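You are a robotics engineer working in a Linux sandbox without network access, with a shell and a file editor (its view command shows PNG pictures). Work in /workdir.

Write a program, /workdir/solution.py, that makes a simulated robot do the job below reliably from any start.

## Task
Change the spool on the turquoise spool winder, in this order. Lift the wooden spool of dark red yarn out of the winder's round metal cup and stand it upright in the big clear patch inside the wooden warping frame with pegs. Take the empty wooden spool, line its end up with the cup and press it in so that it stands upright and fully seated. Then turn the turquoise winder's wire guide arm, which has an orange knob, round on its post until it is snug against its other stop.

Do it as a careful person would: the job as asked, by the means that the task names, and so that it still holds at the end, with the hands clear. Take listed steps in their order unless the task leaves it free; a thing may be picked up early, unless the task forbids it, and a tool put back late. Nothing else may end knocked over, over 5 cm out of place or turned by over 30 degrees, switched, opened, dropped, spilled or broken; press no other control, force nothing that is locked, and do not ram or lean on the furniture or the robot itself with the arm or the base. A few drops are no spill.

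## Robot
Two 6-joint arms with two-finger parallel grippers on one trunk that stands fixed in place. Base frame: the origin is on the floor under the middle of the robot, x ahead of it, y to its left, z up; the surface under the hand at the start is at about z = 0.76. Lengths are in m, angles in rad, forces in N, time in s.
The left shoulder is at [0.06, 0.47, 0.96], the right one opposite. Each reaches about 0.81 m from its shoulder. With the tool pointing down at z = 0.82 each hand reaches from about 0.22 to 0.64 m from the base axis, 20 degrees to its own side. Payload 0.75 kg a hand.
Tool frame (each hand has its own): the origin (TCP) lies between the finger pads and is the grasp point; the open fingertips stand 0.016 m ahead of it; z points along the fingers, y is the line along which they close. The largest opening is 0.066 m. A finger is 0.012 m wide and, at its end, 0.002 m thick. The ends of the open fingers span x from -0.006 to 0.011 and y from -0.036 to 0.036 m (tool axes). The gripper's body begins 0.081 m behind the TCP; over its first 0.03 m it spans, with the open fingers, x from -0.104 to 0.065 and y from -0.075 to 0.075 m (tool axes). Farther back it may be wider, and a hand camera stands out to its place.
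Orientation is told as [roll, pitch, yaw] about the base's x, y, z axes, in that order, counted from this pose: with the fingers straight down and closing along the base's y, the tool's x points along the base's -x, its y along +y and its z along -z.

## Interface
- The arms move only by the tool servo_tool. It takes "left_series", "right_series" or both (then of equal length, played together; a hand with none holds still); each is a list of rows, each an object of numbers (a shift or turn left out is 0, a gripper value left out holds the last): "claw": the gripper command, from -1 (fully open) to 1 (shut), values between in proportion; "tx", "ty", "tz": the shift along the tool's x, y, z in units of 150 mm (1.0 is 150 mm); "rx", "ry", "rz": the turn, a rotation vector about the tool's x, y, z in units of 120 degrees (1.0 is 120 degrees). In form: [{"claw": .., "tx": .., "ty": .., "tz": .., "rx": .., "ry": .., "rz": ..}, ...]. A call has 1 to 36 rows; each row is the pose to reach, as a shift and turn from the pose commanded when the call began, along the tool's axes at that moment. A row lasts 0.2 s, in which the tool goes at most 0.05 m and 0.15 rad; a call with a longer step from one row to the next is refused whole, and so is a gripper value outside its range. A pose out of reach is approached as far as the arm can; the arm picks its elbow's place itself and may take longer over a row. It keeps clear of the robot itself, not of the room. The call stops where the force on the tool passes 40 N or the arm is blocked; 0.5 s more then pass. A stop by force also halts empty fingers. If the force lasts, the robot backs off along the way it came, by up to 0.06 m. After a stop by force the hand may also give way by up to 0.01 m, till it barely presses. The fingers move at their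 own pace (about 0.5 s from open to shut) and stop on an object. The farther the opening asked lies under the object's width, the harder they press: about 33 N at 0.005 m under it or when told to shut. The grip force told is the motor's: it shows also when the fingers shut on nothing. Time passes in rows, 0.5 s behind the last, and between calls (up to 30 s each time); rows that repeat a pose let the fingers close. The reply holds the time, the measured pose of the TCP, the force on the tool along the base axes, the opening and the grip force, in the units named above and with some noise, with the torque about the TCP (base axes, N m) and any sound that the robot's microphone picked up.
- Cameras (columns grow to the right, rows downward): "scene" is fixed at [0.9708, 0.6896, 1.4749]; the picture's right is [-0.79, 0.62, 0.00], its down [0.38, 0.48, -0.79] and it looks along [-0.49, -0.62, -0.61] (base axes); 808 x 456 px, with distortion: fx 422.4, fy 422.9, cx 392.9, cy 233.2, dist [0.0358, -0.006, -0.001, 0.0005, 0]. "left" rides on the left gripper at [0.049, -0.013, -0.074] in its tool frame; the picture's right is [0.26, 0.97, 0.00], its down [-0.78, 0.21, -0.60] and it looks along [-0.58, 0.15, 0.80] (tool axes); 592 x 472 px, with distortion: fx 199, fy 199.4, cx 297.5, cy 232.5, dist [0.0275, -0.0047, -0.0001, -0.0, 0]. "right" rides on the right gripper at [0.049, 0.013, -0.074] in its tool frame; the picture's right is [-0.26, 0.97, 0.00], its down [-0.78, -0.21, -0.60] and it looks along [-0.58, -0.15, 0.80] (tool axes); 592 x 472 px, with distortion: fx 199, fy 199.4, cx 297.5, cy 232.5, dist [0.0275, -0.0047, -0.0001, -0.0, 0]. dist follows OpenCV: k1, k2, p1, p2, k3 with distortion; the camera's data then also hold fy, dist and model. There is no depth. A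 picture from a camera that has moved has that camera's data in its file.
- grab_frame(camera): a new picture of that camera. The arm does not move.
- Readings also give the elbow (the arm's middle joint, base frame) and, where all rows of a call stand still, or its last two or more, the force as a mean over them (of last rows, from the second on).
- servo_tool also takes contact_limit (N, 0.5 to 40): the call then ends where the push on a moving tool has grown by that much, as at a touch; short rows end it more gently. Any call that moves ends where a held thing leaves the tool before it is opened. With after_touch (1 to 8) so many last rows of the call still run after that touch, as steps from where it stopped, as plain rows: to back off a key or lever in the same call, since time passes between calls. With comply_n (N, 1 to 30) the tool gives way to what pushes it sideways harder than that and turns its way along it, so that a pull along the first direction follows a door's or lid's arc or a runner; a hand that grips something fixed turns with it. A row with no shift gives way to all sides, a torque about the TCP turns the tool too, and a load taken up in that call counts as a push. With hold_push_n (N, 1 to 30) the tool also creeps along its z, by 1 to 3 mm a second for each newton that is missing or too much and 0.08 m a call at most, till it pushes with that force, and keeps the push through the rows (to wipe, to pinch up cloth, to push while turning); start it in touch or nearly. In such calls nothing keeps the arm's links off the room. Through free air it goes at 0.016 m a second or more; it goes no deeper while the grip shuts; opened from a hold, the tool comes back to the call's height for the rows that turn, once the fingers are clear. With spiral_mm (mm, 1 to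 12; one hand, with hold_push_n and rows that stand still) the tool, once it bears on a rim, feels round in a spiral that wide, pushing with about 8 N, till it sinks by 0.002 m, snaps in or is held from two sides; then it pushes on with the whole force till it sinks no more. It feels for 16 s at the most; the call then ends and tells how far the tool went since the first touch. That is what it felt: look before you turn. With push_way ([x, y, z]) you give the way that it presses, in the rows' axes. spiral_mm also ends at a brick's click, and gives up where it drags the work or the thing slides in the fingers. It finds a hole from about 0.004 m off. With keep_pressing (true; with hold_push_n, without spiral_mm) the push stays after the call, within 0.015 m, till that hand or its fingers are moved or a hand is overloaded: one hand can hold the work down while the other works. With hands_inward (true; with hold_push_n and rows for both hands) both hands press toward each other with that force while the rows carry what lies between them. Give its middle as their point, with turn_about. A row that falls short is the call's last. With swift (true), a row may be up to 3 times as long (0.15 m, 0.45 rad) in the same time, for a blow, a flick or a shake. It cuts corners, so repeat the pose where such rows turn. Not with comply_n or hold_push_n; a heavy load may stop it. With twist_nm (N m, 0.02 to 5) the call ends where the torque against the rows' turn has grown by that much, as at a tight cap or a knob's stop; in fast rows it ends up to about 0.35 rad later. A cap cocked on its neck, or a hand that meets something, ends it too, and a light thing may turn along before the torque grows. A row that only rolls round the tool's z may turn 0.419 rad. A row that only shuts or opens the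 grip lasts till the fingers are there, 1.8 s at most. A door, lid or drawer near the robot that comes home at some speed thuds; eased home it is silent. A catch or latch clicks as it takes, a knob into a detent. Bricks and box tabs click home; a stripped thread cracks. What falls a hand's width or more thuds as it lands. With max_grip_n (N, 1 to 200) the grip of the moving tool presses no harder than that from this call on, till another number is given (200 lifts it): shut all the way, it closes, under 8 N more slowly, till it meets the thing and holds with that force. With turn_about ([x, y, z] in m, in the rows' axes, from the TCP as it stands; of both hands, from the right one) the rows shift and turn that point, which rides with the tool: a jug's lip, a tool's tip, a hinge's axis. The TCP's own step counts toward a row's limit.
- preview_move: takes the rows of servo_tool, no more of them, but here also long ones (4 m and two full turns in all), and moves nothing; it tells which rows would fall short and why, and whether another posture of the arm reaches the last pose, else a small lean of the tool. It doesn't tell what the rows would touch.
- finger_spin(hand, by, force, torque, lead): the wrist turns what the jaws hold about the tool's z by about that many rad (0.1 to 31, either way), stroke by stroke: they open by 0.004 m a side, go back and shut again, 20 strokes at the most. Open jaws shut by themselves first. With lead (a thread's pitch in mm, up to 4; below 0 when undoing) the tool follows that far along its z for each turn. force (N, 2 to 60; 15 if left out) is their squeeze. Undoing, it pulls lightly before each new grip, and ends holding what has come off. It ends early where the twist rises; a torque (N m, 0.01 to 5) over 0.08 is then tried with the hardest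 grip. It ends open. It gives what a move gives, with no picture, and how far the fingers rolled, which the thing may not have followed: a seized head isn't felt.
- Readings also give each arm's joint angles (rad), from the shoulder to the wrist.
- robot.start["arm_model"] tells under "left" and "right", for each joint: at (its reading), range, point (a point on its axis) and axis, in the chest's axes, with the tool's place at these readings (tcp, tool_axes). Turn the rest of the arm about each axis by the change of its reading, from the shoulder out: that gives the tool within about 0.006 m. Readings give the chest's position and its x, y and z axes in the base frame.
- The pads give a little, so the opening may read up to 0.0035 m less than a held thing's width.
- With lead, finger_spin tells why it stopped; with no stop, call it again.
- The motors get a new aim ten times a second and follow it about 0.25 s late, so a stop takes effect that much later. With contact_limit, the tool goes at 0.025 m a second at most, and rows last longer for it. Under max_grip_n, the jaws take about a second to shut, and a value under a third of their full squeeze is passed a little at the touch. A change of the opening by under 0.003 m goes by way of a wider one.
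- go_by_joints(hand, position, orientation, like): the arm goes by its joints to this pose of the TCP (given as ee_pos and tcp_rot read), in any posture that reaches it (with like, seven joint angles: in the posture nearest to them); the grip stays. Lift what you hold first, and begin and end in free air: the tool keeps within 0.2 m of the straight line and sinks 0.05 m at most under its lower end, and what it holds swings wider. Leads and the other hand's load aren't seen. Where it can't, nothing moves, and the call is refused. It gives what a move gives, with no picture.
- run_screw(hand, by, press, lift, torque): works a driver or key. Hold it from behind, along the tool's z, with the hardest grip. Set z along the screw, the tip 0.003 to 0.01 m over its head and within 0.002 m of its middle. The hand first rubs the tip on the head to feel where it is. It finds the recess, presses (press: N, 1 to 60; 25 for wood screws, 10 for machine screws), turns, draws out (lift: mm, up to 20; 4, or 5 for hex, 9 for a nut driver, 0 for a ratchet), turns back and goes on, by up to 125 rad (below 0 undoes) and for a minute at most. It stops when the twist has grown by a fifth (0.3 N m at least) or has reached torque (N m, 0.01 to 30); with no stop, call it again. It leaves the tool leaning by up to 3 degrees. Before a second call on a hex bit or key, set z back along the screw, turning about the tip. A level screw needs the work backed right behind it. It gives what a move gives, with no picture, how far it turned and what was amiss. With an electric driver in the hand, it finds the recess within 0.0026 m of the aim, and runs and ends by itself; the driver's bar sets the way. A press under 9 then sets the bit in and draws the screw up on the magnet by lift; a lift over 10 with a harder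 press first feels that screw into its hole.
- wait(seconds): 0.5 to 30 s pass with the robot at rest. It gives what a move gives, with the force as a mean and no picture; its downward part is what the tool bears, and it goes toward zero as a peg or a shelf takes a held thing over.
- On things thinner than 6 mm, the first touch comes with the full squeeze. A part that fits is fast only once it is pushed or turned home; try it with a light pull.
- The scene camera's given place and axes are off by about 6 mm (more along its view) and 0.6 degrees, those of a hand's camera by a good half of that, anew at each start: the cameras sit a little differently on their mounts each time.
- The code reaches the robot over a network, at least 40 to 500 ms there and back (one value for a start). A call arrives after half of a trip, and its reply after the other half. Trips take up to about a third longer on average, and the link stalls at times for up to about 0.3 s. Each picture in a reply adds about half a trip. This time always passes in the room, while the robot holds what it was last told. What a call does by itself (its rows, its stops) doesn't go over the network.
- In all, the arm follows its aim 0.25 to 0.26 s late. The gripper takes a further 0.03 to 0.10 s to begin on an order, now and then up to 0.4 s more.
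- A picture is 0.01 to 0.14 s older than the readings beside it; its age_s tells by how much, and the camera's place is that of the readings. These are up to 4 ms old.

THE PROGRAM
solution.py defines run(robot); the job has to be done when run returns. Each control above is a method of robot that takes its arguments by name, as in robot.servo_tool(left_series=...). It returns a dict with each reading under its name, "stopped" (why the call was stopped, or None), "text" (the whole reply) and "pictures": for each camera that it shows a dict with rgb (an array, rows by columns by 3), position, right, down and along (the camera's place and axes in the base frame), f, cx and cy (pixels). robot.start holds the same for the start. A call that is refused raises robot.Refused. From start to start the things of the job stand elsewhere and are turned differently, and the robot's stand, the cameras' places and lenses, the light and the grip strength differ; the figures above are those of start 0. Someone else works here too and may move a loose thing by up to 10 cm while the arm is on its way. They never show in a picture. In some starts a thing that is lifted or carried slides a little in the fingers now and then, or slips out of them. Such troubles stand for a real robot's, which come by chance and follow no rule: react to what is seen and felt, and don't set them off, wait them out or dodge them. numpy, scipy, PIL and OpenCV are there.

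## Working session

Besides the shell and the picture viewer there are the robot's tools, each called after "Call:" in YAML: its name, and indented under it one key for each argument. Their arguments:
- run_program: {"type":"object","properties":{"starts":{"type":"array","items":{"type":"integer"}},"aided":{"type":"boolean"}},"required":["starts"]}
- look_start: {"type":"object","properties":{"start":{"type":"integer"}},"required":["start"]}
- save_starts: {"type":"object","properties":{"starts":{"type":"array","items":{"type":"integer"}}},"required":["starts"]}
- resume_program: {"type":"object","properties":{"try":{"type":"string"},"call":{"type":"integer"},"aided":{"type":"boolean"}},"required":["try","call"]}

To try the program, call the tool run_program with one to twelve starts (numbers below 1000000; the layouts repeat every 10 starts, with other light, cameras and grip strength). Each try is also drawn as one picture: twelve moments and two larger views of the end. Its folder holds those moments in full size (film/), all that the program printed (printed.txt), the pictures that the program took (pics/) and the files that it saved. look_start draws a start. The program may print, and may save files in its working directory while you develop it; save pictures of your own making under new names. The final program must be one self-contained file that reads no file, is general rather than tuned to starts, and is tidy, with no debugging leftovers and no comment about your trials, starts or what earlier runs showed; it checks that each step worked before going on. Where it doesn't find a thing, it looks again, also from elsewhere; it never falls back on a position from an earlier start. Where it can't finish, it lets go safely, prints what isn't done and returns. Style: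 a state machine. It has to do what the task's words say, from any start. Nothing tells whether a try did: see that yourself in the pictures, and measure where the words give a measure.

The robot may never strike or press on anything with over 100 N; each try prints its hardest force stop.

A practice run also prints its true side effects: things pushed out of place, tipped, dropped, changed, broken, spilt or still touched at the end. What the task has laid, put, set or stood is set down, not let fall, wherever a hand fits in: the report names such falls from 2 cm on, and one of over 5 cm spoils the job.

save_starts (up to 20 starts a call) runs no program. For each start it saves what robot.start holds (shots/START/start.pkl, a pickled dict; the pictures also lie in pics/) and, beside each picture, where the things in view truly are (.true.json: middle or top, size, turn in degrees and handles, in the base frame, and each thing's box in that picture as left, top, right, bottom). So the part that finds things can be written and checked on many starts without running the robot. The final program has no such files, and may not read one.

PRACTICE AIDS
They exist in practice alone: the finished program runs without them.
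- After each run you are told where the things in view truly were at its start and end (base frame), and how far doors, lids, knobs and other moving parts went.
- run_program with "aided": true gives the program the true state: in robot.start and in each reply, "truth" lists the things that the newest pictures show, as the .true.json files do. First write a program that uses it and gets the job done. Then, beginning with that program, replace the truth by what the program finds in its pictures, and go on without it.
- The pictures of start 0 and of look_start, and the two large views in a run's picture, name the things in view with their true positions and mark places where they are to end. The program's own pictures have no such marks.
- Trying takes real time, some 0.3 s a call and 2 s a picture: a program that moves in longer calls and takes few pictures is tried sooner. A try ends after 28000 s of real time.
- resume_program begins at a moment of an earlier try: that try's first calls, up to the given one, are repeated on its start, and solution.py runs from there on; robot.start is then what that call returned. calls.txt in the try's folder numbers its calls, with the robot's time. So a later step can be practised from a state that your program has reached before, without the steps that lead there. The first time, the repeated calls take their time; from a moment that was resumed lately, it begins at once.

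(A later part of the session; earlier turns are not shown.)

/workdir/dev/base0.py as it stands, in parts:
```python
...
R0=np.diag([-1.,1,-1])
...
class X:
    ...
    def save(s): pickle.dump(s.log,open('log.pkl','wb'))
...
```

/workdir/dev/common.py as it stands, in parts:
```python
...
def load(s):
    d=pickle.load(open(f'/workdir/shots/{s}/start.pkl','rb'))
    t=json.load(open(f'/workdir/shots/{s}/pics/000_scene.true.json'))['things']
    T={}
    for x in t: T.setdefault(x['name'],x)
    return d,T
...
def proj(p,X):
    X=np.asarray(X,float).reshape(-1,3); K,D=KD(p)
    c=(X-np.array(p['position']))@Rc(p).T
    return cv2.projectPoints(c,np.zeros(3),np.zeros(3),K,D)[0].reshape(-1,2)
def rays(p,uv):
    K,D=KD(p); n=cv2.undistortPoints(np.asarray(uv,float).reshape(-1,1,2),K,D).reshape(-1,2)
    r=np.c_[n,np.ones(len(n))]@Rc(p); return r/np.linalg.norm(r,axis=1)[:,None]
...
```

```bash
cd /workdir/runs/002_start0; ls . pics | head -70 | tr '\n' ' '; head -68 printed.txt | cut -c1-260; cat > /workdir/dev/mont.py <<'EOF'
import sys
from PIL import Image
def mont(files,out,cols=3,w=592,h=472):
    rows=(len(files)+cols-1)//cols
    im=Image.new('RGB',(cols*w,rows*h))
    for i,f in enumerate(files):
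        a=Image.open(f) if isinstance(f,str) else Image.fromarray(f)
        k=min(w/a.width,h/a.height); im.paste(a.resize((int(a.width*k),int(a.height*k)),Image.LANCZOS),((i%cols)*w,(i//cols)*h))
    im.save(out)
if __name__=='__main__': mont(sys.argv[2:],'/tmp/z.png',int(sys.argv[1]),500,400)
EOF
cd /workdir/dev; python3 -c "
import pickle
from mont import mont
L=pickle.load(open('../runs/002_start0/log.pkl','rb'))
mont([r['pictures'][c]['rgb'] for t,c,r in L if c!='scene'],'/tmp/z.png',4,480,383)
"
```

```text
.: calls.txt film film.png log.pkl pics printed.txt solution.py  pics: 000_left.json 000_left.png 000_right.json 000_right.png 000_scene.json 000_scene.png 003_left.json 003_left.png 006_left.json 006_left.png 007_scene.json 007_scene.png 009_left.json 009_left.png 011_left.json 011_left.png 012_scene.json 012_scene.png 050_left.json 050_left.png 052_left.json 052_left.png 055_left.json 055_left.png 056_scene.json 056_scene.png 059_left.json 059_left.png 062_left.json 062_left.png 063_scene.json 063_scene.png 065_left.json 065_left.png 067_right.json 067_right.png 070_right.json 070_right.png right t=1.9 cmd [ 0.3  -0.35  1.1 ] err mm [ 2.   2.  -2.1] deg [-0.31  0.75 -0.11] F [9.4, 6.4, 8.3] w 0.0661 0.0 None []
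clock: 1.9
left_ee_pos: [0.2748, 0.0942, 1.0681]
left_tcp_rot: [0.01, 0.005, 0.0]
left_wrist_force: [1.4, -2.4, 1.3]
left_torque: [0.03, -0.06, 0.02]
left_grip_width: 0.0661
left_gripper_force: 0.1
left_joint angles: [1.052, 0.269, 0.0, 1.187, 0.0, 1.698, 1.051]
left_elbow: [0.128, 0.351, 1.2331]
right_ee_pos: [0.302, -0.348, 1.0979]
right_tcp_rot: [0.005, -0.187, 0.302]
right_wrist_force: [9.4, 6.4, 8.3]
right_torque: [-0.26, 0.27, -0.06]
right_grip_width: 0.0661
right_gripper_force: 0.0
right_joint angles: [0.489, -0.405, 0.0, 1.859, -0.03, 1.504, 0.185]
right_elbow: [0.004, -0.5, 1.2591]
right joints allow a turn about the tool's z of: [2.793, -3.142]
chest position: [0.0001, 0.0001, 0.96]
chest axes: [[1.0, 0.0, 0.0], [0.0, 1.0, 0.0], [0.0, 0.0, 1.0]]
left t=4.7 cmd [0.4113 0.0099 1.0481] err mm [-2.3  0.7  8.2] deg [ 0.07 -0.38 -0.11] F [0.0, -1.7, 7.3] w 0.0661 0.0 None []
taken
dict_keys(['stopped', 'text', 'taken', 'truth', 'pictures'])
left t=6.6 cmd [0.4113 0.0099 1.0481] err mm [-1.7  0.3  6.1] deg [ 0.1  -0.32 -0.19] F [-3.6, 3.2, 2.7] w 0.0 25.6 None []
left t=8.8 cmd [ 0.4371 -0.0238  1.0057] err mm [-3.5  2.4  2.4] deg [ 0.18  0.48 -0.11] F [-10.9, 14.0, -2.0] w 0.0655 0.0 None []
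left t=10.4 cmd [ 0.4585 -0.0519  0.9704] err mm [-3.1  2.2  2.5] deg [ 0.12  0.6  -0.11] F [-12.1, 15.7, -0.7] w 0.0655 0.1 None []
left t=12.4 cmd [ 0.4601 -0.0507  0.9704] err mm [-3.4  0.2  2.7] deg [ 0.15  0.42 -0.03] F [-11.5, 12.8, -0.1] w 0.0655 0.1 None []
left t=13.4 cmd [ 0.4617 -0.0495  0.9704] err mm [-2.8  0.5  2.8] deg [ 0.15  0.42 -0.03] F [-9.4, 9.7, 1.7] w 0.0655 0.1 None []
left t=14.4 cmd [ 0.4633 -0.0483  0.9704] err mm [-3.3  0.1  2.9] deg [ 0.2   0.31 -0.03] F [-9.9, 12.7, -0.2] w 0.0655 0.1 None []
left t=15.4 cmd [ 0.4649 -0.047   0.9704] err mm [-3.  -0.3  3.2] deg [ 0.07  0.31 -0.11] F [-10.8, 12.5, 0.0] w 0.0655 0.0 None []
left t=16.4 cmd [ 0.4665 -0.0458  0.9704] err mm [-2.7 -0.1  3.1] deg [ 0.15  0.31 -0.03] F [-12.2, 14.3, -0.2] w 0.0655 0.0 None []
left t=17.4 cmd [ 0.4681 -0.0446  0.9704] err mm [-2.8 -0.4  3.1] deg [0.17 0.31 0.06] F [-5.7, 5.3, 2.0] w 0.0655 0.1 None []
left t=18.4 cmd [ 0.4665 -0.0458  0.9704] err mm [-0.8  0.9  3.1] deg [ 0.15  0.19 -0.03] F [-11.2, 15.8, -1.2] w 0.0655 0.2 None []
left t=19.4 cmd [ 0.4649 -0.047   0.9704] err mm [0.2 1.6 3.1] deg [ 0.03  0.19 -0.15] F [-7.5, 10.6, 0.0] w 0.0655 0.2 None []
left t=20.4 cmd [ 0.4633 -0.0483  0.9704] err mm [0.4 1.3 3.3] deg [ 0.14  0.19 -0.15] F [-9.7, 14.2, -0.7] w 0.0655 0.1 None []
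left t=21.5 cmd [ 0.4617 -0.0495  0.9704] err mm [0.1 1.2 3.3] deg [ 0.14  0.19 -0.15] F [-10.6, 14.4, -1.0] w 0.0655 0.0 None []
left t=22.5 cmd [ 0.4601 -0.0507  0.9704] err mm [0.4 1.3 3.1] deg [ 0.03  0.19 -0.15] F [-3.6, 5.0, 1.8] w 0.0655 0.1 None []
left t=23.5 cmd [ 0.4585 -0.0519  0.9704] err mm [0.6 1.5 3.1] deg [ 0.03  0.19 -0.15] F [-2.8, 4.5, 2.1] w 0.0655 0.1 None []
left t=24.5 cmd [ 0.457  -0.0531  0.9704] err mm [0.6 1.7 2.6] deg [ 0.03  0.19 -0.15] F [-2.0, 4.6, 3.5] w 0.0655 0.0 None []
left t=25.5 cmd [ 0.4554 -0.0543  0.9704] err mm [0.7 1.6 2.9] deg [ 0.03  0.19 -0.15] F [-2.0, 4.6, 2.1] w 0.0655 0.1 None []
left t=26.6 cmd [ 0.4538 -0.0555  0.9704] err mm [0.8 1.6 2.6] deg [ 0.03  0.19 -0.15] F [-2.8, 4.1, 2.8] w 0.0655 0.0 None []
left t=27.6 cmd [ 0.4585 -0.0519  0.9724] err mm [-2.5 -0.9  0.2] deg [ 0.09  0.31 -0.03] F [-10.7, 11.1, -1.7] w 0.0655 0.1 None []
left t=28.6 cmd [ 0.4585 -0.0519  0.9744] err mm [-1.9 -0.3 -1.1] deg [ 0.15  0.48 -0.03] F [-12.7, 14.5, -3.0] w 0.0655 0.0 None []
left t=29.6 cmd [ 0.4585 -0.0519  0.9764] err mm [-2.   0.  -3.3] deg [ 0.15  0.6  -0.03] F [-9.9, 11.8, -3.9] w 0.0655 0.1 None []
left t=30.6 cmd [ 0.4585 -0.0519  0.9784] err mm [-1.8 -0.4 -3.4] deg [ 0.15  0.6  -0.03] F [-11.2, 13.1, -5.3] w 0.0655 0.0 None []
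left t=31.7 cmd [ 0.4585 -0.0519  0.9804] err mm [-2.  -0.1 -5.4] deg [ 0.15  0.82 -0.03] F [-10.6, 13.1, -4.2] w 0.0655 0.1 None []
left t=32.7 cmd [ 0.4585 -0.0519  0.9824] err mm [-1.7 -0.1 -6.4] deg [ 0.07  0.94 -0.11] F [-8.6, 10.5, -3.9] w 0.0655 0.0 None []
left t=33.7 cmd [ 0.4585 -0.0519  0.9844] err mm [-1.9  0.2 -7.5] deg [ 0.12  1.   -0.11] F [-9.9, 11.5, -5.7] w 0.0655 0.0 None []
left t=34.7 cmd [ 0.4585 -0.0519  0.9824] err mm [-1.5 -0.3 -4.4] deg [ 0.12  0.88 -0.11] F [-0.1, 2.0, -0.4] w 0.0655 0.0 None []
left t=35.8 cmd [ 0.4585 -0.0519  0.9804] err mm [-1.3 -0.8 -1.7] deg [ 0.07  0.65 -0.11] F [1.3, -2.4, 2.2] w 0.0655 0.0 None []
left t=37.0 cmd [ 0.4585 -0.0519  0.9784] err mm [-0.8 -1.2  0.7] deg [ 0.12  0.54 -0.11] F [1.0, -3.7, 3.2] w 0.0655 0.0 None []
left t=38.0 cmd [ 0.4585 -0.0519  0.9764] err mm [-0.7 -1.2  2. ] deg [ 0.12  0.31 -0.11] F [5.5, -8.3, 4.6] w 0.0655 0.1 None []
left t=39.0 cmd [ 0.4585 -0.0519  0.9744] err mm [-0.6 -1.3  3.8] deg [ 0.12  0.14 -0.11] F [4.0, -6.1, 5.7] w 0.0655 0.1 None []
left t=40.0 cmd [ 0.4585 -0.0519  0.9724] err mm [-0.6 -1.6  4.9] deg [ 0.12  0.02 -0.11] F [3.9, -5.5, 4.6] w 0.0655 0.1 None []
left t=41.0 cmd [ 0.4585 -0.0519  0.9704] err mm [-0.2 -1.3  5.9] deg [ 0.12  0.02 -0.11] F [4.2, -5.0, 6.1] w 0.0655 0.1 None []
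left t=42.4 cmd [0.4113 0.0099 1.0481] err mm [  1.5  -3.9 -13.2] deg [ 0.15  1.34 -0.03] F [10.4, -15.2, 0.2] w 0.0655 0.0 None []
left t=45.1 cmd [0.3027 0.2757 1.0221] err mm [ 1.6 -1.  -1.7] deg [ 0.32  0.02 -0.37] F [10.7, -7.5, 0.6] w 0.0655 0.0 None []
left t=47.0 cmd [0.3358 0.2492 0.9297] err mm [0.6 0.9 7.1] deg [ 0.18 -0.9  -0.32] F [1.0, 0.3, 7.9] w 0.0655 0.1 None []
left t=48.8 cmd [0.3634 0.2271 0.8944] err mm [-3.4  1.1  2.7] deg [ 0.19 -0.1  -0.61] F [-9.0, 6.7, 3.8] w 0.0655 0.1 None []
left t=51.4 cmd [0.3358 0.2492 1.0297] err mm [-2.1  0.5 -9.5] deg [ 0.42  0.88 -0.21] F [1.4, -3.8, -8.6] w 0.0655 0.1 None []
left t=53.6 cmd [0.6  0.34 1.03] err mm [-5.5 -1.9 -1.2] deg [ 0.76  0.19 -0.33] F [-14.6, 3.6, -4.0] w 0.0655 0.1 None []
left t=55.9 cmd [0.75 0.32 0.96] err mm [-2.6 -2.1 -2.7] deg [ 0.51  0.48 -0.41] F [-27.8, 5.6, -4.3] w 0.0655 0.1 None []
left t=59.1 cmd [0.5  0.34 1.06] err mm [  6.    1.2 -13.4] deg [ 0.4   1.26 -0.  ] F [18.0, -4.8, 4.5] w 0.0655 0.0 None []
right t=61.5 cmd [ 0.4628 -0.1967  1.0452] err mm [-1.6 -4.1  1.3] deg [-0.41 -0.09  0.58] F [-14.3, -10.2, -8.4] w 0.0661 0.0 None []
right t=63.2 cmd [ 0.4728 -0.1899  0.9762] err mm [ 0.1 -0.8  7.2] deg [-0.45 -0.54  0.35] F [2.2, 0.5, 4.9] w 0.0661 0.1 None []
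```

View /tmp/z.png

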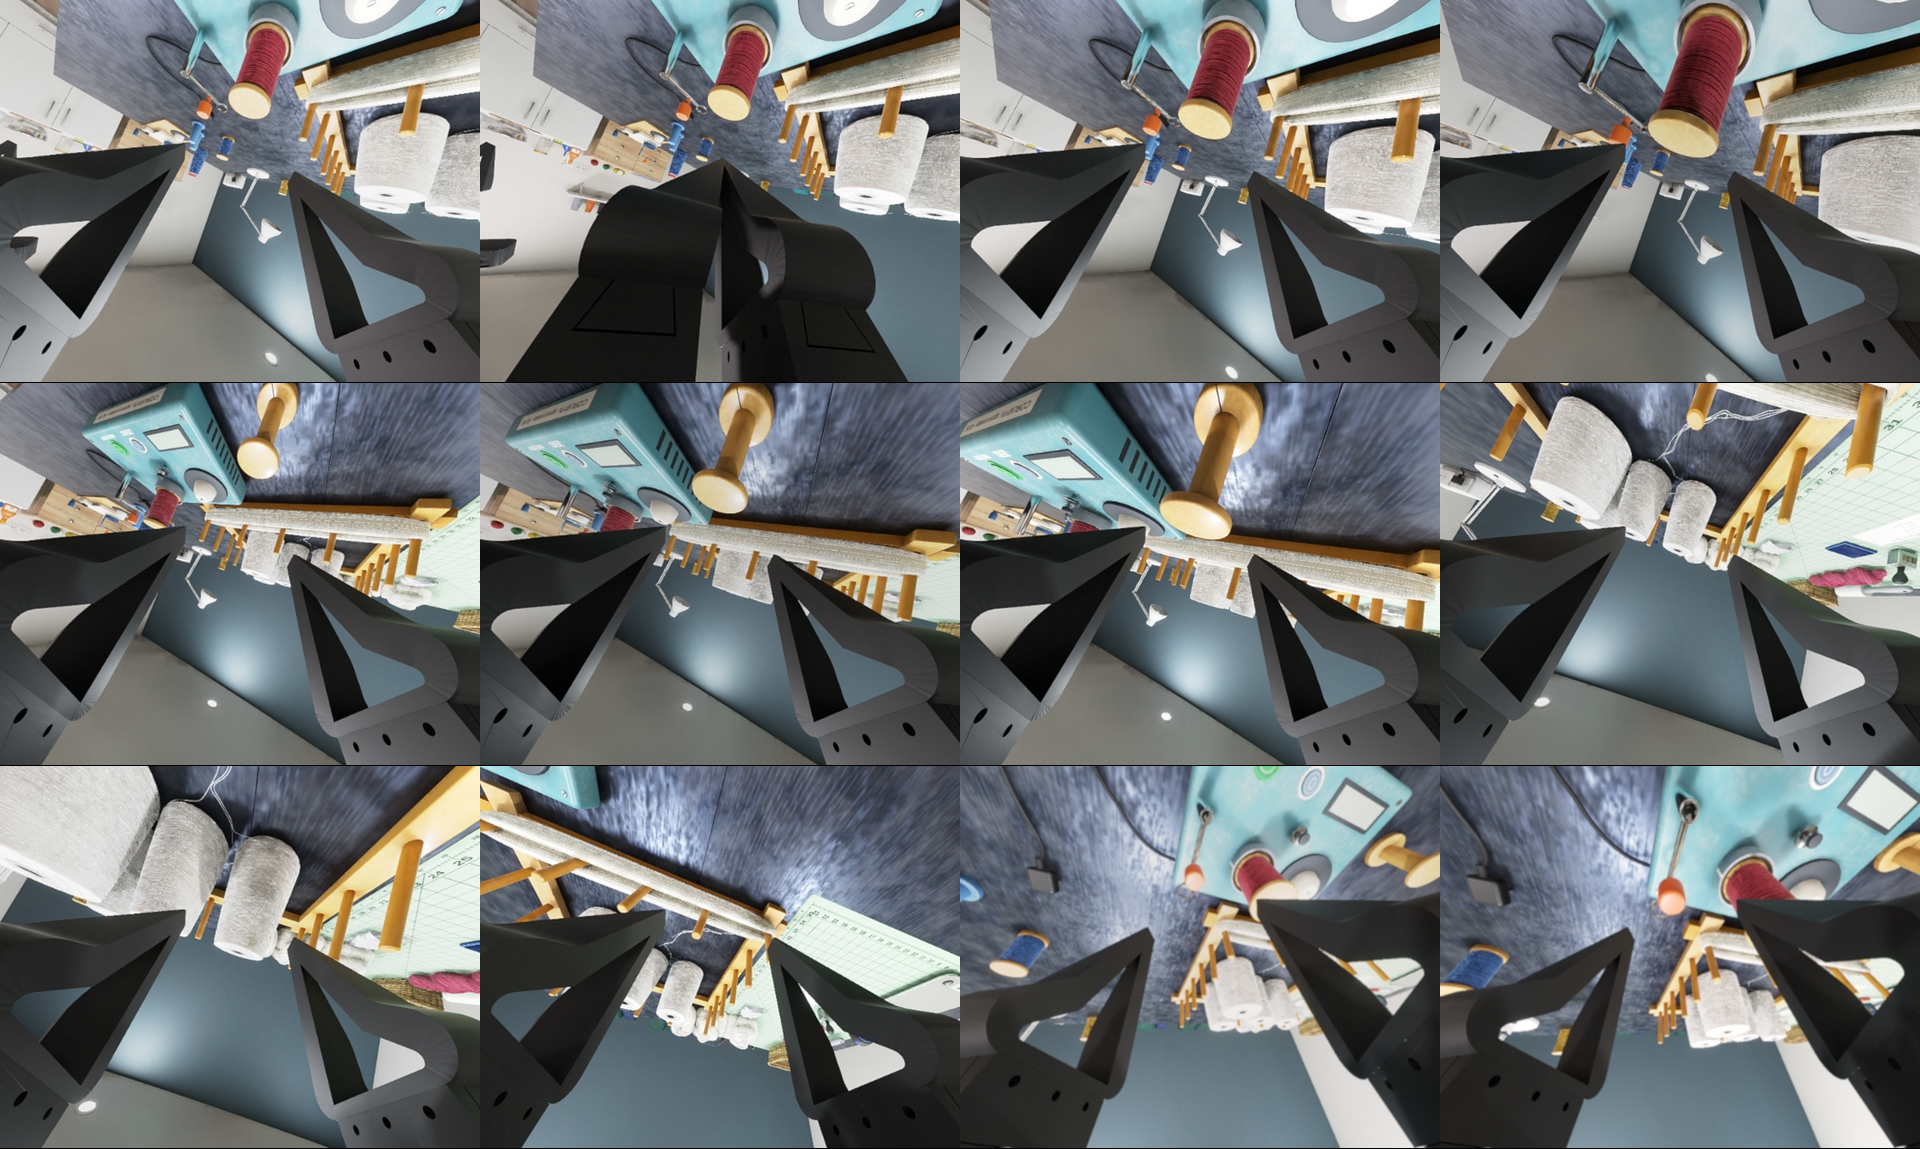

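```bash
cd /workdir/dev; cat > g3.py <<'EOF'
from common import *
from mont import mont
L=pickle.load(open('../runs/002_start0/log.pkl','rb'))
D={t:r['pictures'][c] for t,c,r in L}
def circ(c,r): a=np.linspace(0,6.283,40); return np.c_[c[0]+r*np.cos(a),c[1]+r*np.sin(a),np.full(40,c[2])]
out=[]
for t,box in (('f5',(150,0,450,240)),('e5',(150,0,450,240)),('k5',(220,0,520,240))):
    p=D[t]; im=cv2.resize(p['rgb'],None,fx=2,fy=2,interpolation=cv2.INTER_CUBIC)
    for c,r in (((.48,-.08,.939),.029),((.391,.205,.863),.029),((.391,.205,.76),.029),((.48,-.185,.936),.01),((.37,-.12,.825),.01)):
        P=circ(c,r)
        if ((P-p['position'])@p['along']).min()<0.02: continue
        for u in proj(p,P): cv2.circle(im,(int(u[0]*2+1),int(u[1]*2+1)),1,(0,255,0),-1)
    out.append(im[box[1]*2:box[3]*2,box[0]*2:box[2]*2])
mont(out,'/tmp/z.png',3,600,480)
print([ (x['name'],x.get('box')) for t,c,r in L if t=='f5' for x in r['truth']])
EOF
python3 g3.py
```

```text
[('full spool', None), ('space inside the warping board', None), ('empty spool', None), ('spool winder chuck', None), ('spool winder guide arm', None), ('spool winder chuck', None), ('counter zero key', None), ('spool winder', None), ('spool winder run key', None), ('taut yarn hank', None), ('spool winder cord', None), ('yarn cone', None)]
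```

View /tmp/z.png

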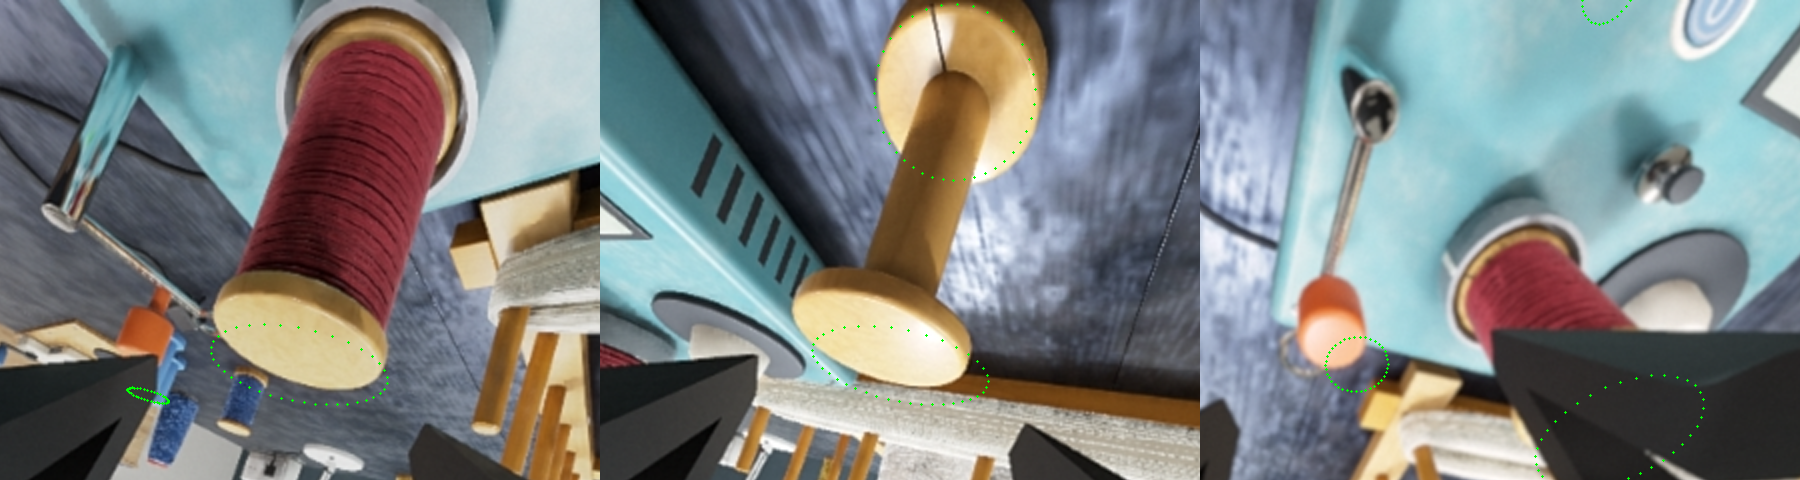

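```bash
cd /workdir/dev; cat > g4.py <<'EOF'
from common import *
from mont import mont
from base0 import *
L=pickle.load(open('../runs/002_start0/log.pkl','rb'))
ims=np.array([r['pictures'][c]['rgb'] for t,c,r in L if c=='left' and 'shut' not in t]).astype(float)
m=(255*(ims.mean(0)/255)**0.6).astype(np.uint8)
m=cv2.resize(m,None,fx=3,fy=3,interpolation=cv2.INTER_CUBIC)
for x in range(0,592,50):
    for y in range(0,472,50): cv2.circle(m,(x*3+1,y*3+1),2,(255,0,0),-1)
Image.fromarray(m[450:]).save('/tmp/z.png')
for s in range(6):
    d,T=load(s)
    for h in ('left','right'):
        p=d['pictures'][h]; R=Rot.from_euler('xyz',d[h+'_tcp_rot']).as_matrix()@R0
        print(s,h,(R.T@(p['position']-d[h+'_ee_pos'])).round(4),(R.T@p['along']).round(3),(R.T@p['right']).round(3),p['cx'],p['cy'],p['fy'],p['dist'])
EOF
python3 g4.py
```

```text
0 left [ 0.0491 -0.0131 -0.0737] [-0.576  0.152  0.803] [ 0.256  0.967 -0.   ] 297.5 232.5 199.4 [ 0.0275 -0.0047 -0.0001 -0.      0.    ]
0 right [ 0.0487  0.0127 -0.0742] [-0.577 -0.153  0.802] [-0.256  0.967 -0.   ] 297.5 232.5 199.4 [ 0.0275 -0.0047 -0.0001 -0.      0.    ]
1 left [ 0.0483 -0.0132 -0.0736] [-0.577  0.155  0.802] [ 0.257  0.966 -0.001] 297.5 232.5 199.4 [ 0.0275 -0.0047 -0.0001 -0.      0.    ]
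1 right [ 0.0485  0.0131 -0.0742] [-0.577 -0.153  0.803] [-0.256  0.967  0.001] 297.5 232.5 199.4 [ 0.0275 -0.0047 -0.0001 -0.      0.    ]
2 left [ 0.0487 -0.0135 -0.0735] [-0.574  0.153  0.804] [ 0.257  0.966 -0.   ] 297.5 232.5 199.4 [ 0.0275 -0.0047 -0.0001 -0.      0.    ]
2 right [ 0.0488  0.0129 -0.0739] [-0.576 -0.154  0.803] [-0.256  0.967  0.001] 297.5 232.5 199.4 [ 0.0275 -0.0047 -0.0001 -0.      0.    ]
3 left [ 0.0484 -0.0129 -0.0741] [-0.576  0.152  0.803] [0.256 0.967 0.   ] 297.5 232.5 199.4 [ 0.0275 -0.0047 -0.0001 -0.      0.    ]
3 right [ 0.0486  0.0127 -0.074 ] [-0.576 -0.153  0.803] [-0.256  0.967  0.   ] 297.5 232.5 199.4 [ 0.0275 -0.0047 -0.0001 -0.      0.    ]
4 left [ 0.0488 -0.0124 -0.0737] [-0.576  0.153  0.803] [ 0.256  0.967 -0.001] 297.5 232.5 199.4 [ 0.0275 -0.0047 -0.0001 -0.      0.    ]
4 right [ 0.0486  0.0132 -0.0738] [-0.576 -0.151  0.803] [-0.254  0.967 -0.   ] 297.5 232.5 199.4 [ 0.0275 -0.0047 -0.0001 -0.      0.    ]
5 left [ 0.0481 -0.0129 -0.074 ] [-0.576  0.153  0.803] [0.257 0.966 0.   ] 297.5 232.5 199.4 [ 0.0275 -0.0047 -0.0001 -0.      0.    ]
5 right [ 0.0484  0.0127 -0.0741] [-0.577 -0.153  0.802] [-0.256  0.967  0.   ] 297.5 232.5 199.4 [ 0.0275 -0.0047 -0.0001 -0.      0.    ]
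```

View /tmp/z.png

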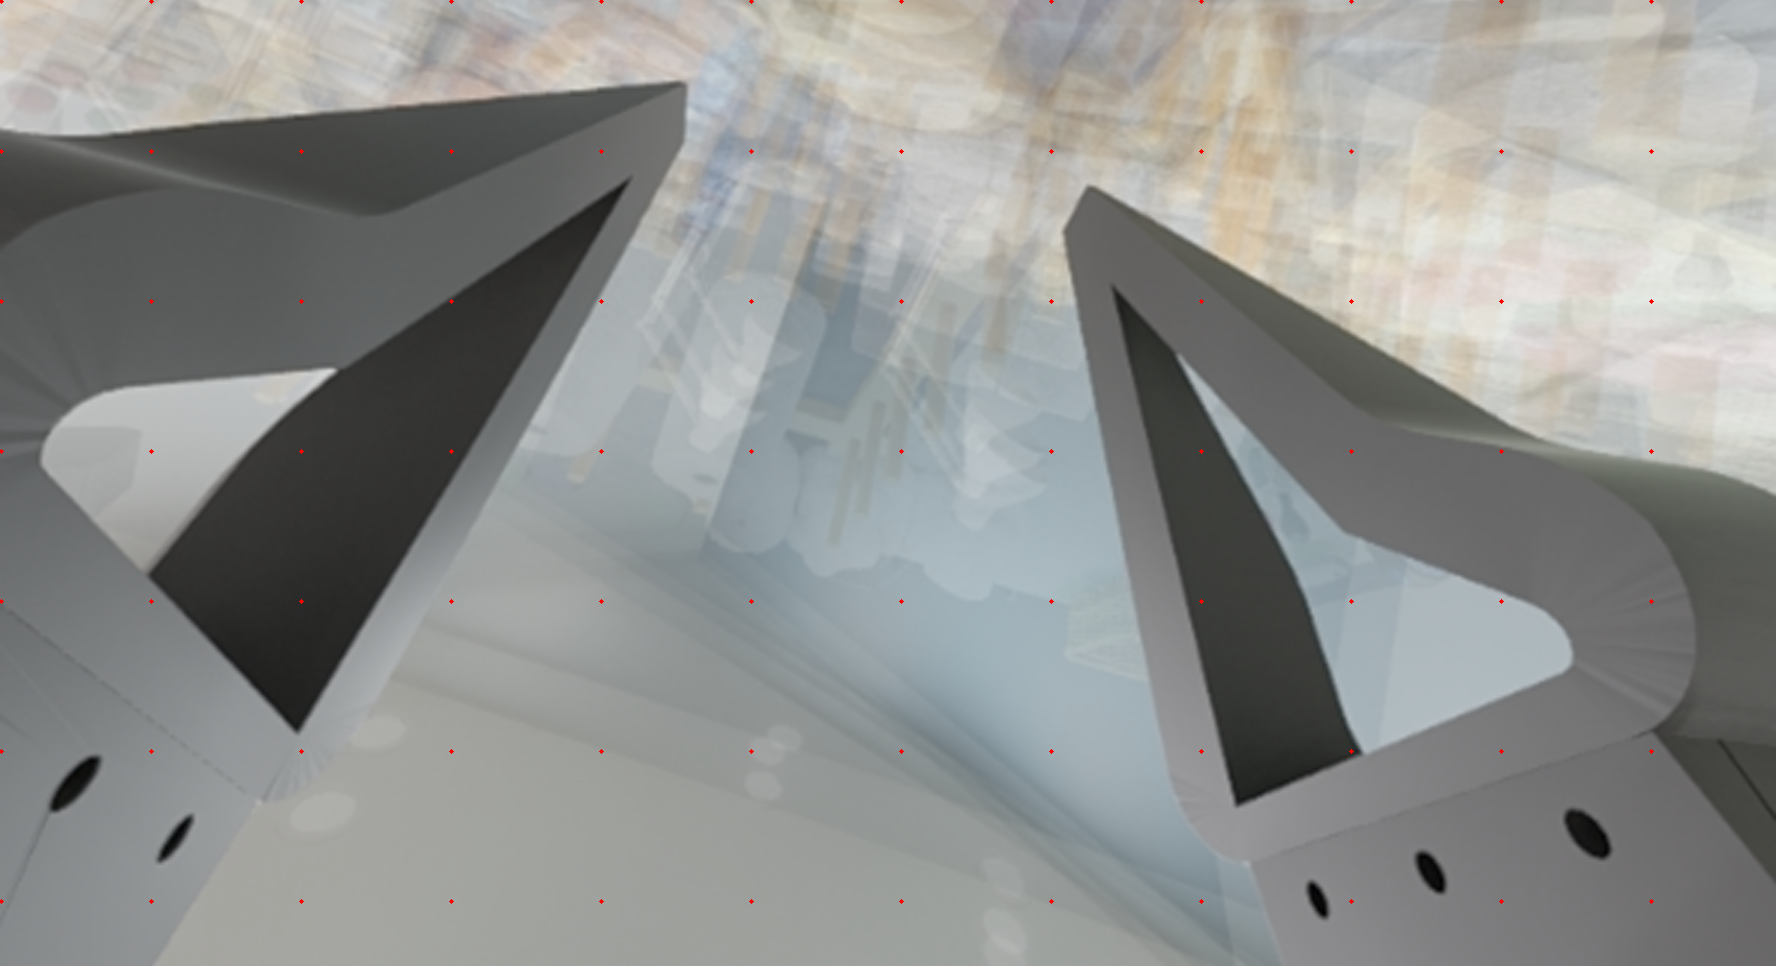

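```bash
cd /workdir/dev; cat > g5.py <<'EOF'
from common import *
from mont import mont
from base0 import *
d,T=load(0); p=dict(d['pictures']['left'])
al=np.array([-0.576,0.1527,0.803]); ri=np.array([0.2562,0.9666,0]); 
p.update(position=np.array([0.0486,-0.0129,-0.0739]),along=al,right=ri,down=np.cross(al,ri))
f=lambda u:((u[0]-1)/3,(u[1]+450-1)/3)
for n,a,b in (('tipnear',(683,84),(1089,186)),('tipfar',(684,143),(1064,231)),('apex',(631,178),(1113,285)),('wbase',(297,733),(1236,805)),('bend',(380,215),(1365,415)),('h1',(76,783),(1431,872)),('h2',(175,838),(1318,900)),('wnear',(42,460),(1570,668)),('heel',(265,801),(1250,861))):
    ra,rb=rays(p,[f(a),f(b)]); t,res,_,_=np.linalg.lstsq(np.c_[-ra,rb],[0,0.0655,0],rcond=None)
    print(n,((p['position']+ra*t[0])*1e3).round(1),((p['position']+rb*t[1])*1e3).round(1))
out=[]
for h in ('left','right'):
    ims=np.array([load(s)[0]['pictures'][h]['rgb'] for s in range(20)]).astype(float)
    out.append((255*(ims.mean(0)/255)**0.6).astype(np.uint8))
mont(out,'/tmp/z.png',2)
EOF
python3 g5.py
```

```text
tipnear [  8.5 -34.4  11.6] [ 8.  31.1 11.4]
tipfar [ -1.8 -34.   12.5] [-2.  31.5 12.4]
apex [  4.3 -34.7  -9.2] [ 4.1 30.8 -9.4]
wbase [ -5.6 -36.4 -61.2] [ -5.6  29.1 -61.4]
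bend [ 23.  -36.  -45.3] [ 22.6  29.5 -45.7]
h1 [  9.1 -36.5 -66.6] [  9.   29.  -66.9]
h2 [ -0.6 -36.5 -66.7] [ -0.7  29.  -66.9]
wnear [ 23.3 -36.4 -61.2] [ 23.1  29.1 -61.5]
heel [ -6.5 -36.2 -64.1] [ -6.5  29.3 -64.3]
```

View /tmp/z.png

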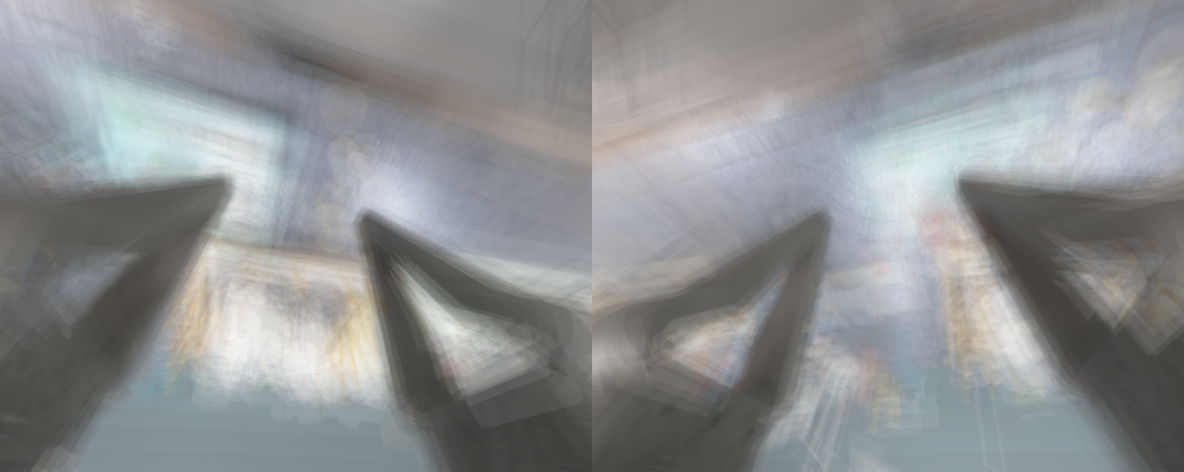

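```bash
cd /workdir/dev; cat >> g5.py <<'EOF'
y0=p['position'][1]+0.01145
def plane(a,b,mir):
    r=rays(p,[f(a),f(b)]); o=p['position']-[0,y0,0]
    if mir: r=r*[1,-1,1]; o=o*[1,-1,1]
    return o,r
for n,A,B in (('far',((684,143),(430,597)),((1064,231),(1133,600))),('near',((676,82),(250,119)),((1095,186),(1450,388)))):
    o1,r1=plane(*A,True); o2,r2=plane(*B,False); nn=np.cross(*r1)
    for r in r2: print(n,((o2+r*((o1-o2)@nn)/(r@nn))*1e3).round(1))
EOF
python3 g5.py | tail -4
cat > vis.py <<'EOF'
import cv2
import numpy as np
from scipy.spatial.transform import Rotation as Rot

UP = np.array([0.0, 0.0, 1.0])

# Round things as stacks of cylinders: (radius, from height, to height, stuff).
SPOOL_R, SPOOL_H, FOOT_H, HEAD_H = 0.029, 0.103, 0.015, 0.008
FOOT = (SPOOL_R, 0.0, FOOT_H, "wood")
HEAD = (SPOOL_R, SPOOL_H - HEAD_H, SPOOL_H, "wood")
FULL = (FOOT, (0.025, FOOT_H, SPOOL_H - HEAD_H, "yarn"), HEAD)
EMPTY = (FOOT, (0.013, FOOT_H, SPOOL_H - HEAD_H, "wood"), HEAD)
# Outline of a finger's end in tool axes, y counted from its pad: near edge, tip, far edge.
FINGER = np.array([[[0.0150, 0.0090, -0.0200], [0.0083, 0.0010, 0.0110]],
                   [[0.0083, 0.0, 0.0115], [-0.0019, 0.0, 0.0125]],
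                   [[-0.0019, 0.0, 0.0125], [-0.0110, 0.0040, -0.0250]]])


def unit(v):
    v = np.asarray(v, float)
    return v / np.maximum(np.linalg.norm(v, axis=-1, keepdims=True), 1e-12)


def angle(a, b):
    return float(np.arccos(np.clip(unit(a) @ unit(b), -1.0, 1.0)))


def turn(rotvec):
    return Rot.from_rotvec(rotvec).as_matrix()


def turn_onto(a, b):
    """The smallest rotation that takes direction a to direction b."""
    return turn(unit(np.cross(a, b)) * angle(a, b))


def ramp(x, zero, one):
    return np.clip((x - zero) / (one - zero), 0.0, 1.0)


def lattice(spans, step):
    """Offsets on a grid that reaches the given spans to both sides of zero."""
    axes = [step * np.arange(-round(s / step), round(s / step) + 1) for s in spans]
    return np.stack(np.meshgrid(*axes, indexing="ij"), -1).reshape(-1, len(spans))


def sample(image, uv):
    """Bilinear values of an image at pixel places of any shape."""
    flat = np.clip(uv.reshape(-1, 2), -9, 9999).astype(np.float32)
    count = len(flat)
    flat = np.concatenate([flat, np.zeros((-count % 1024 or 1024, 2), np.float32)]).reshape(-1, 1024, 2)
    out = cv2.remap(image, flat, None, cv2.INTER_LINEAR, borderMode=cv2.BORDER_REPLICATE)
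    return out.reshape((-1,) + image.shape[2:])[:count].reshape(uv.shape[:-1] + image.shape[2:])


class View:
    """A picture with its camera, and how much each pixel looks like each stuff."""

    def __init__(self, picture):
        self.eye = np.array(picture["position"], float)
        self.axes = np.array([picture["right"], picture["down"], picture["along"]], float)
        self.focal = np.array([picture["f"], picture.get("fy", picture["f"])], float)
        self.centre = np.array([picture["cx"], picture["cy"]], float)
        self.dist = np.array(picture.get("dist", np.zeros(5)), float)
        self.rgb = cv2.GaussianBlur(np.asarray(picture["rgb"], np.float32) / 255, (0, 0), 0.7)
        self.size = np.array(self.rgb.shape[1::-1])
        self.open = np.ones(self.rgb.shape[:2], np.float32)
        r, g, b = np.moveaxis(self.rgb, -1, 0)
        top = self.rgb.max(-1) + 0.05
        hue = np.degrees(np.arctan2(np.sqrt(3) * (g - b), 2 * r - g - b))
        warm = (r - b) / top
        stuff = {
            "wood": ramp(warm, 0.05, 0.30) * ramp(hue, 14, 24) * ramp(hue, 80, 64),
            "yarn": ramp((r - g) / top, 0.15, 0.40) * ramp(hue, 14, 4) * ramp(hue, -45, -30),
            "orange": ramp(warm, 0.15, 0.35) * ramp(hue, 2, 8) * ramp(hue, 32, 25),
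            "turquoise": ramp((g - r) / top, 0.05, 0.16) * ramp(np.abs(hue % 360 - 182), 35, 22),
        }
        stuff["metal"] = 1 - stuff["turquoise"]
        self.stuff = {name: like.astype(np.float32) for name, like in stuff.items()}

    def project(self, points):
        """Pixel places of points; those out of the lens's field land far outside the picture."""
        c = (np.asarray(points, float) - self.eye) @ self.axes.T
        depth = np.maximum(c[..., 2], 1e-4)
        x, y = c[..., 0] / depth, c[..., 1] / depth
        k1, k2, p1, p2, k3 = self.dist
        rr = np.minimum(x * x + y * y, 4.5)
        gain = 1 + rr * (k1 + rr * (k2 + rr * k3))
        xs, ys = np.clip(x, -2, 2), np.clip(y, -2, 2)
        u = x * gain + 2 * p1 * xs * ys + p2 * (rr + 2 * xs * xs)
        v = y * gain + 2 * p2 * xs * ys + p1 * (rr + 2 * ys * ys)
        return np.stack([u, v], -1) * self.focal + self.centre

    def shows(self, uv):
        inside = np.all((uv >= 1) & (uv <= self.size - 2), -1)
        return inside & (sample(self.open, uv) > 0.5)

    def scale(self, point):
        """Pixels per metre at a point."""
        return self.focal[0] / max((point - self.eye) @ self.axes[2], 0.03)


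def first_hit(parts, eye, points):
    """Index of the cylinder that the ray from eye to each point meets first, or -1; in the body's axes."""
    d = points - eye
    a = d[:, 0] ** 2 + d[:, 1] ** 2 + 1e-12
    b = d[:, :2] @ eye[:2]
    dz = np.where(np.abs(d[:, 2]) < 1e-9, 1e-9, d[:, 2])
    best, index = np.full(len(d), np.inf), np.full(len(d), -1)
    for i, (radius, low, high, _) in enumerate(parts):
        disc = b * b - a * (eye[:2] @ eye[:2] - radius ** 2)
        root = np.sqrt(np.maximum(disc, 0))
        t_low, t_high = (low - eye[2]) / dz, (high - eye[2]) / dz
        enter = np.maximum((-b - root) / a, np.minimum(t_low, t_high))
        leave = np.minimum((-b + root) / a, np.maximum(t_low, t_high))
        hit = (disc > 0) & (enter < leave) & (enter > 0) & (enter < best)
        best, index = np.where(hit, enter, best), np.where(hit, i, index)
    return index


class Outline:
    """Points on the edges that a view shows of a round body, with their outward normals in the picture."""

    def __init__(self, view, parts, foot, axis, spacing=0.003):
        to_eye = view.eye - foot
        ex = unit(to_eye - (to_eye @ axis) * axis + 1e-7)
        frame = np.array([ex, np.cross(axis, ex), axis])
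        eye = frame @ to_eye
        rows = []
        for i, (radius, low, high, _) in enumerate(parts):
            limb = np.arccos(radius / eye[0]) if eye[0] > radius else 0.0
            phi = np.linspace(-np.pi, np.pi, max(12, int(2 * np.pi * radius / spacing)), endpoint=False)
            out = np.stack([np.cos(phi), np.sin(phi), 0 * phi], 1)
            near = np.abs(phi) < limb
            for z, sign in ((low, -1), (high, 1)):
                keep = near | (sign * (eye[2] - z) > 0)
                away = np.where(near[:, None], sign * UP, out)
                rows.append(np.c_[radius * out + z * UP, np.cross(UP, out), away, 0 * phi + i][keep])
            z = np.arange(low + spacing / 2, high, spacing)
            for side in (-limb, limb) if limb else ():
                out = np.tile([np.cos(side), np.sin(side), 0.0], (len(z), 1))
                rows.append(np.c_[radius * out + z[:, None] * UP, 0 * out + UP, out, 0 * z + i])
        rows = np.concatenate(rows)
        point, along, away, part = rows[:, :3], rows[:, 3:6], rows[:, 6:9], rows[:, 9].astype(int)
        across = unit(np.cross(point - eye, along))
        across *= np.sign(np.sum(across * away, 1))[:, None]
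        inner = first_hit(parts, eye, point - 0.0007 * across)
        outer = first_hit(parts, eye, point + 0.0007 * across)
        keep = inner == part
        names = np.array([p[3] for p in parts] + [""])
        self.part, self.stuff = part[keep], names[part[keep]]
        self.border = names[outer[keep]] != self.stuff
        self.points = foot + point[keep] @ frame
        self.across = across[keep] @ frame
        self.uv = view.project(self.points)
        tangent = unit(view.project(self.points + 1e-4 * along[keep] @ frame) - self.uv)
        normal = tangent[:, ::-1] * [1, -1]
        outward = view.project(self.points + 1e-4 * self.across) - self.uv
        self.normal = normal * np.sign(np.sum(normal * outward, 1))[:, None]


def contrast(view, outline, shifts, reach):
    """For each shift of a body, how well its stuffs end at its outline, from -1 to 1."""
    total, count = np.zeros(len(shifts)), np.zeros(len(shifts))
    for name in set(outline.stuff):
        pick = outline.border & (outline.stuff == name)
        uv = view.project(outline.points[pick] + shifts[:, None])
        step = reach * outline.normal[pick]
        seen = view.shows(uv)
        total += np.sum(seen * (sample(view.stuff[name], uv - step) - sample(view.stuff[name], uv + step)), 1)
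        count += seen.sum(1)
    return total / np.maximum(count, 0.6 * outline.border.sum())


def edge_offsets(view, outline, window):
    """For each outline point, how far along its normal the picture's edge lies, and how clear that is."""
    steps = np.arange(-window - 2.0, window + 2.25, 0.5)
    uv = outline.uv[:, None] + steps[None, :, None] * outline.normal[:, None]
    colour = sample(view.rgb, uv)
    grey = colour.mean(-1, keepdims=True)
    colour = np.concatenate([grey, 2.0 * (colour - grey)], -1)
    like = np.zeros(uv.shape[:2])
    for name in set(outline.stuff):
        like[outline.stuff == name] = sample(view.stuff[name], uv[outline.stuff == name])
    sharp = np.linalg.norm(colour[:, 6:-2] - colour[:, 2:-6], axis=-1)
    inner, outer = like[:, :-8], like[:, 8:]
    fits = np.where(outline.border[:, None], ramp(inner - outer, -0.1, 0.5) * ramp(inner, 0.0, 0.3),
                    ramp(np.minimum(inner, outer), 0.0, 0.5) * ramp(np.abs(inner - outer), 0.8, 0.4))
    steps = steps[4:-4]
    merit = sharp * fits * view.shows(uv[:, 4:-4])
    best = np.argmax(merit * np.exp(-0.5 * (steps / window) ** 2), 1)
    near = np.abs(steps - steps[best][:, None]) <= 1.5
    peak = np.max(sharp * near, 1, keepdims=True)
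    weight = np.maximum(sharp - 0.7 * peak, 0) * near + 1e-12
    clear = ramp(merit[np.arange(len(best)), best], 0.01, 0.07) * view.shows(outline.uv)
    return weight @ steps / weight.sum(1), clear


class Fit:
    """A round body fitted to a view: foot, axis, and the share of its outline that lies on edges."""

    def __init__(self, foot, axis, match, seen):
        self.foot, self.axis, self.match, self.seen = foot, axis, match, seen

    def at(self, height):
        return self.foot + height * self.axis


def refine(view, parts, foot, axis, lean=0.2, slack=(0.03, 0.03, 0.03), first=0.006):
    """Pulls a body's outline onto the edges; lean and slack tell how far axis and place may be off."""
    half = (min(p[1] for p in parts) + max(p[2] for p in parts)) / 2
    middle = middle0 = foot + half * axis
    axis0 = axis
    stiff = np.r_[1 / np.array(slack), [1 / lean] * 3]
    for window in np.maximum(first * view.scale(middle) * np.array([1, 1, 0.7, 0.5, 0.35, 0.25, 0, 0, 0]), 2.5):
        outline = Outline(view, parts, middle - half * axis, axis, 0.002)
        offset, clear = edge_offsets(view, outline, round(2 * window) / 2)
        clear = clear * np.where(outline.border, 1.0, 0.4 * (window < 4))
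        arm = outline.points - middle
        moves = [e + 0 * arm for e in np.eye(3)] + [np.cross(e - (e @ axis) * axis, arm) for e in np.eye(3)]
        slope = np.stack([np.sum((view.project(outline.points + 1e-5 * m) - outline.uv) * outline.normal, 1)
                          for m in moves], 1) / 1e-5
        back = np.r_[middle0 - middle, np.cross(axis, axis0)]
        step = np.zeros(6)
        for width in (0.8, 0.5, 0.3, 0.25):
            w = clear / (1 + ((offset - slope @ step) / (width * window)) ** 2) ** 2
            step = np.linalg.solve(slope.T @ (slope * w[:, None]) + np.diag(4 * stiff ** 2),
                                   slope.T @ (w * offset) + 4 * stiff ** 2 * back)
        middle, axis = middle + step[:3], turn(step[3:]) @ axis
    shown = view.shows(outline.uv) & outline.border
    on_edge = (np.abs(offset - slope @ step) < 1.3) & (clear > 0.4)
    return Fit(middle - half * axis, axis, np.sum(on_edge & shown) / max(shown.sum(), 1),
               shown.sum() / max(outline.border.sum(), 1))


def seek(view, parts, foot, axis, spans, step):
    """The place within spans of foot where a body's outline fits the colours best, and how well."""
    shifts = lattice(spans, step)
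    outline = Outline(view, parts, foot, axis, 0.005)
    score = contrast(view, outline, shifts, max(1.5, step * view.scale(foot + parts[-1][2] / 2 * axis)))
    return foot + shifts[np.argmax(score)], score.max()


def finger_edges(width):
    """Points on the outline of both fingers' ends in tool axes, each with its direction and an inner point."""
    rows = []
    for side in (-1, 1):
        ends = (FINGER + [0, width / 2, 0]) * [1, side, 1]
        for (a, b), count in zip(ends, (14, 8, 14)):
            rows += [(a + t * (b - a), unit(b - a), ends.mean((0, 1))) for t in np.linspace(0.1, 0.9, count)]
    return np.array(rows).transpose(1, 0, 2)


def mount_error(views, width):
    """How far a hand's camera sits off its given place, from where its views (in tool axes) show the fingers."""
    points, along, inner = finger_edges(width)
    view = views[0]
    uv = view.project(points)
    normal = unit(view.project(points + 1e-4 * along) - uv)[:, ::-1] * [1, -1]
    normal *= np.sign(np.sum(normal * (uv - view.project(inner)), 1))[:, None]
    light = np.mean([np.log(v.rgb.max(-1) + 0.05) for v in views], 0)
    best = np.zeros(3)
    for span, step, reach in ((0.009, 0.001, 2.0), (0.0016, 0.0002, 1.0)):
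        errors = best + lattice([span] * 3, step)
        uv = view.project(points - errors[:, None])
        rise = sample(light, uv + reach * normal) - sample(light, uv - reach * normal)
        score = np.mean(np.sqrt(np.maximum(rise, 0)), 1)
        best = errors[np.argmax(score)]
    return best, score.max()
EOF
```

```text
far [-1.1 32.2 10.9]
far [-22.5  38.9 -38.8]
near [ 6.1 36.  16. ]
near [ 14.7  59.3 -30.3]
```

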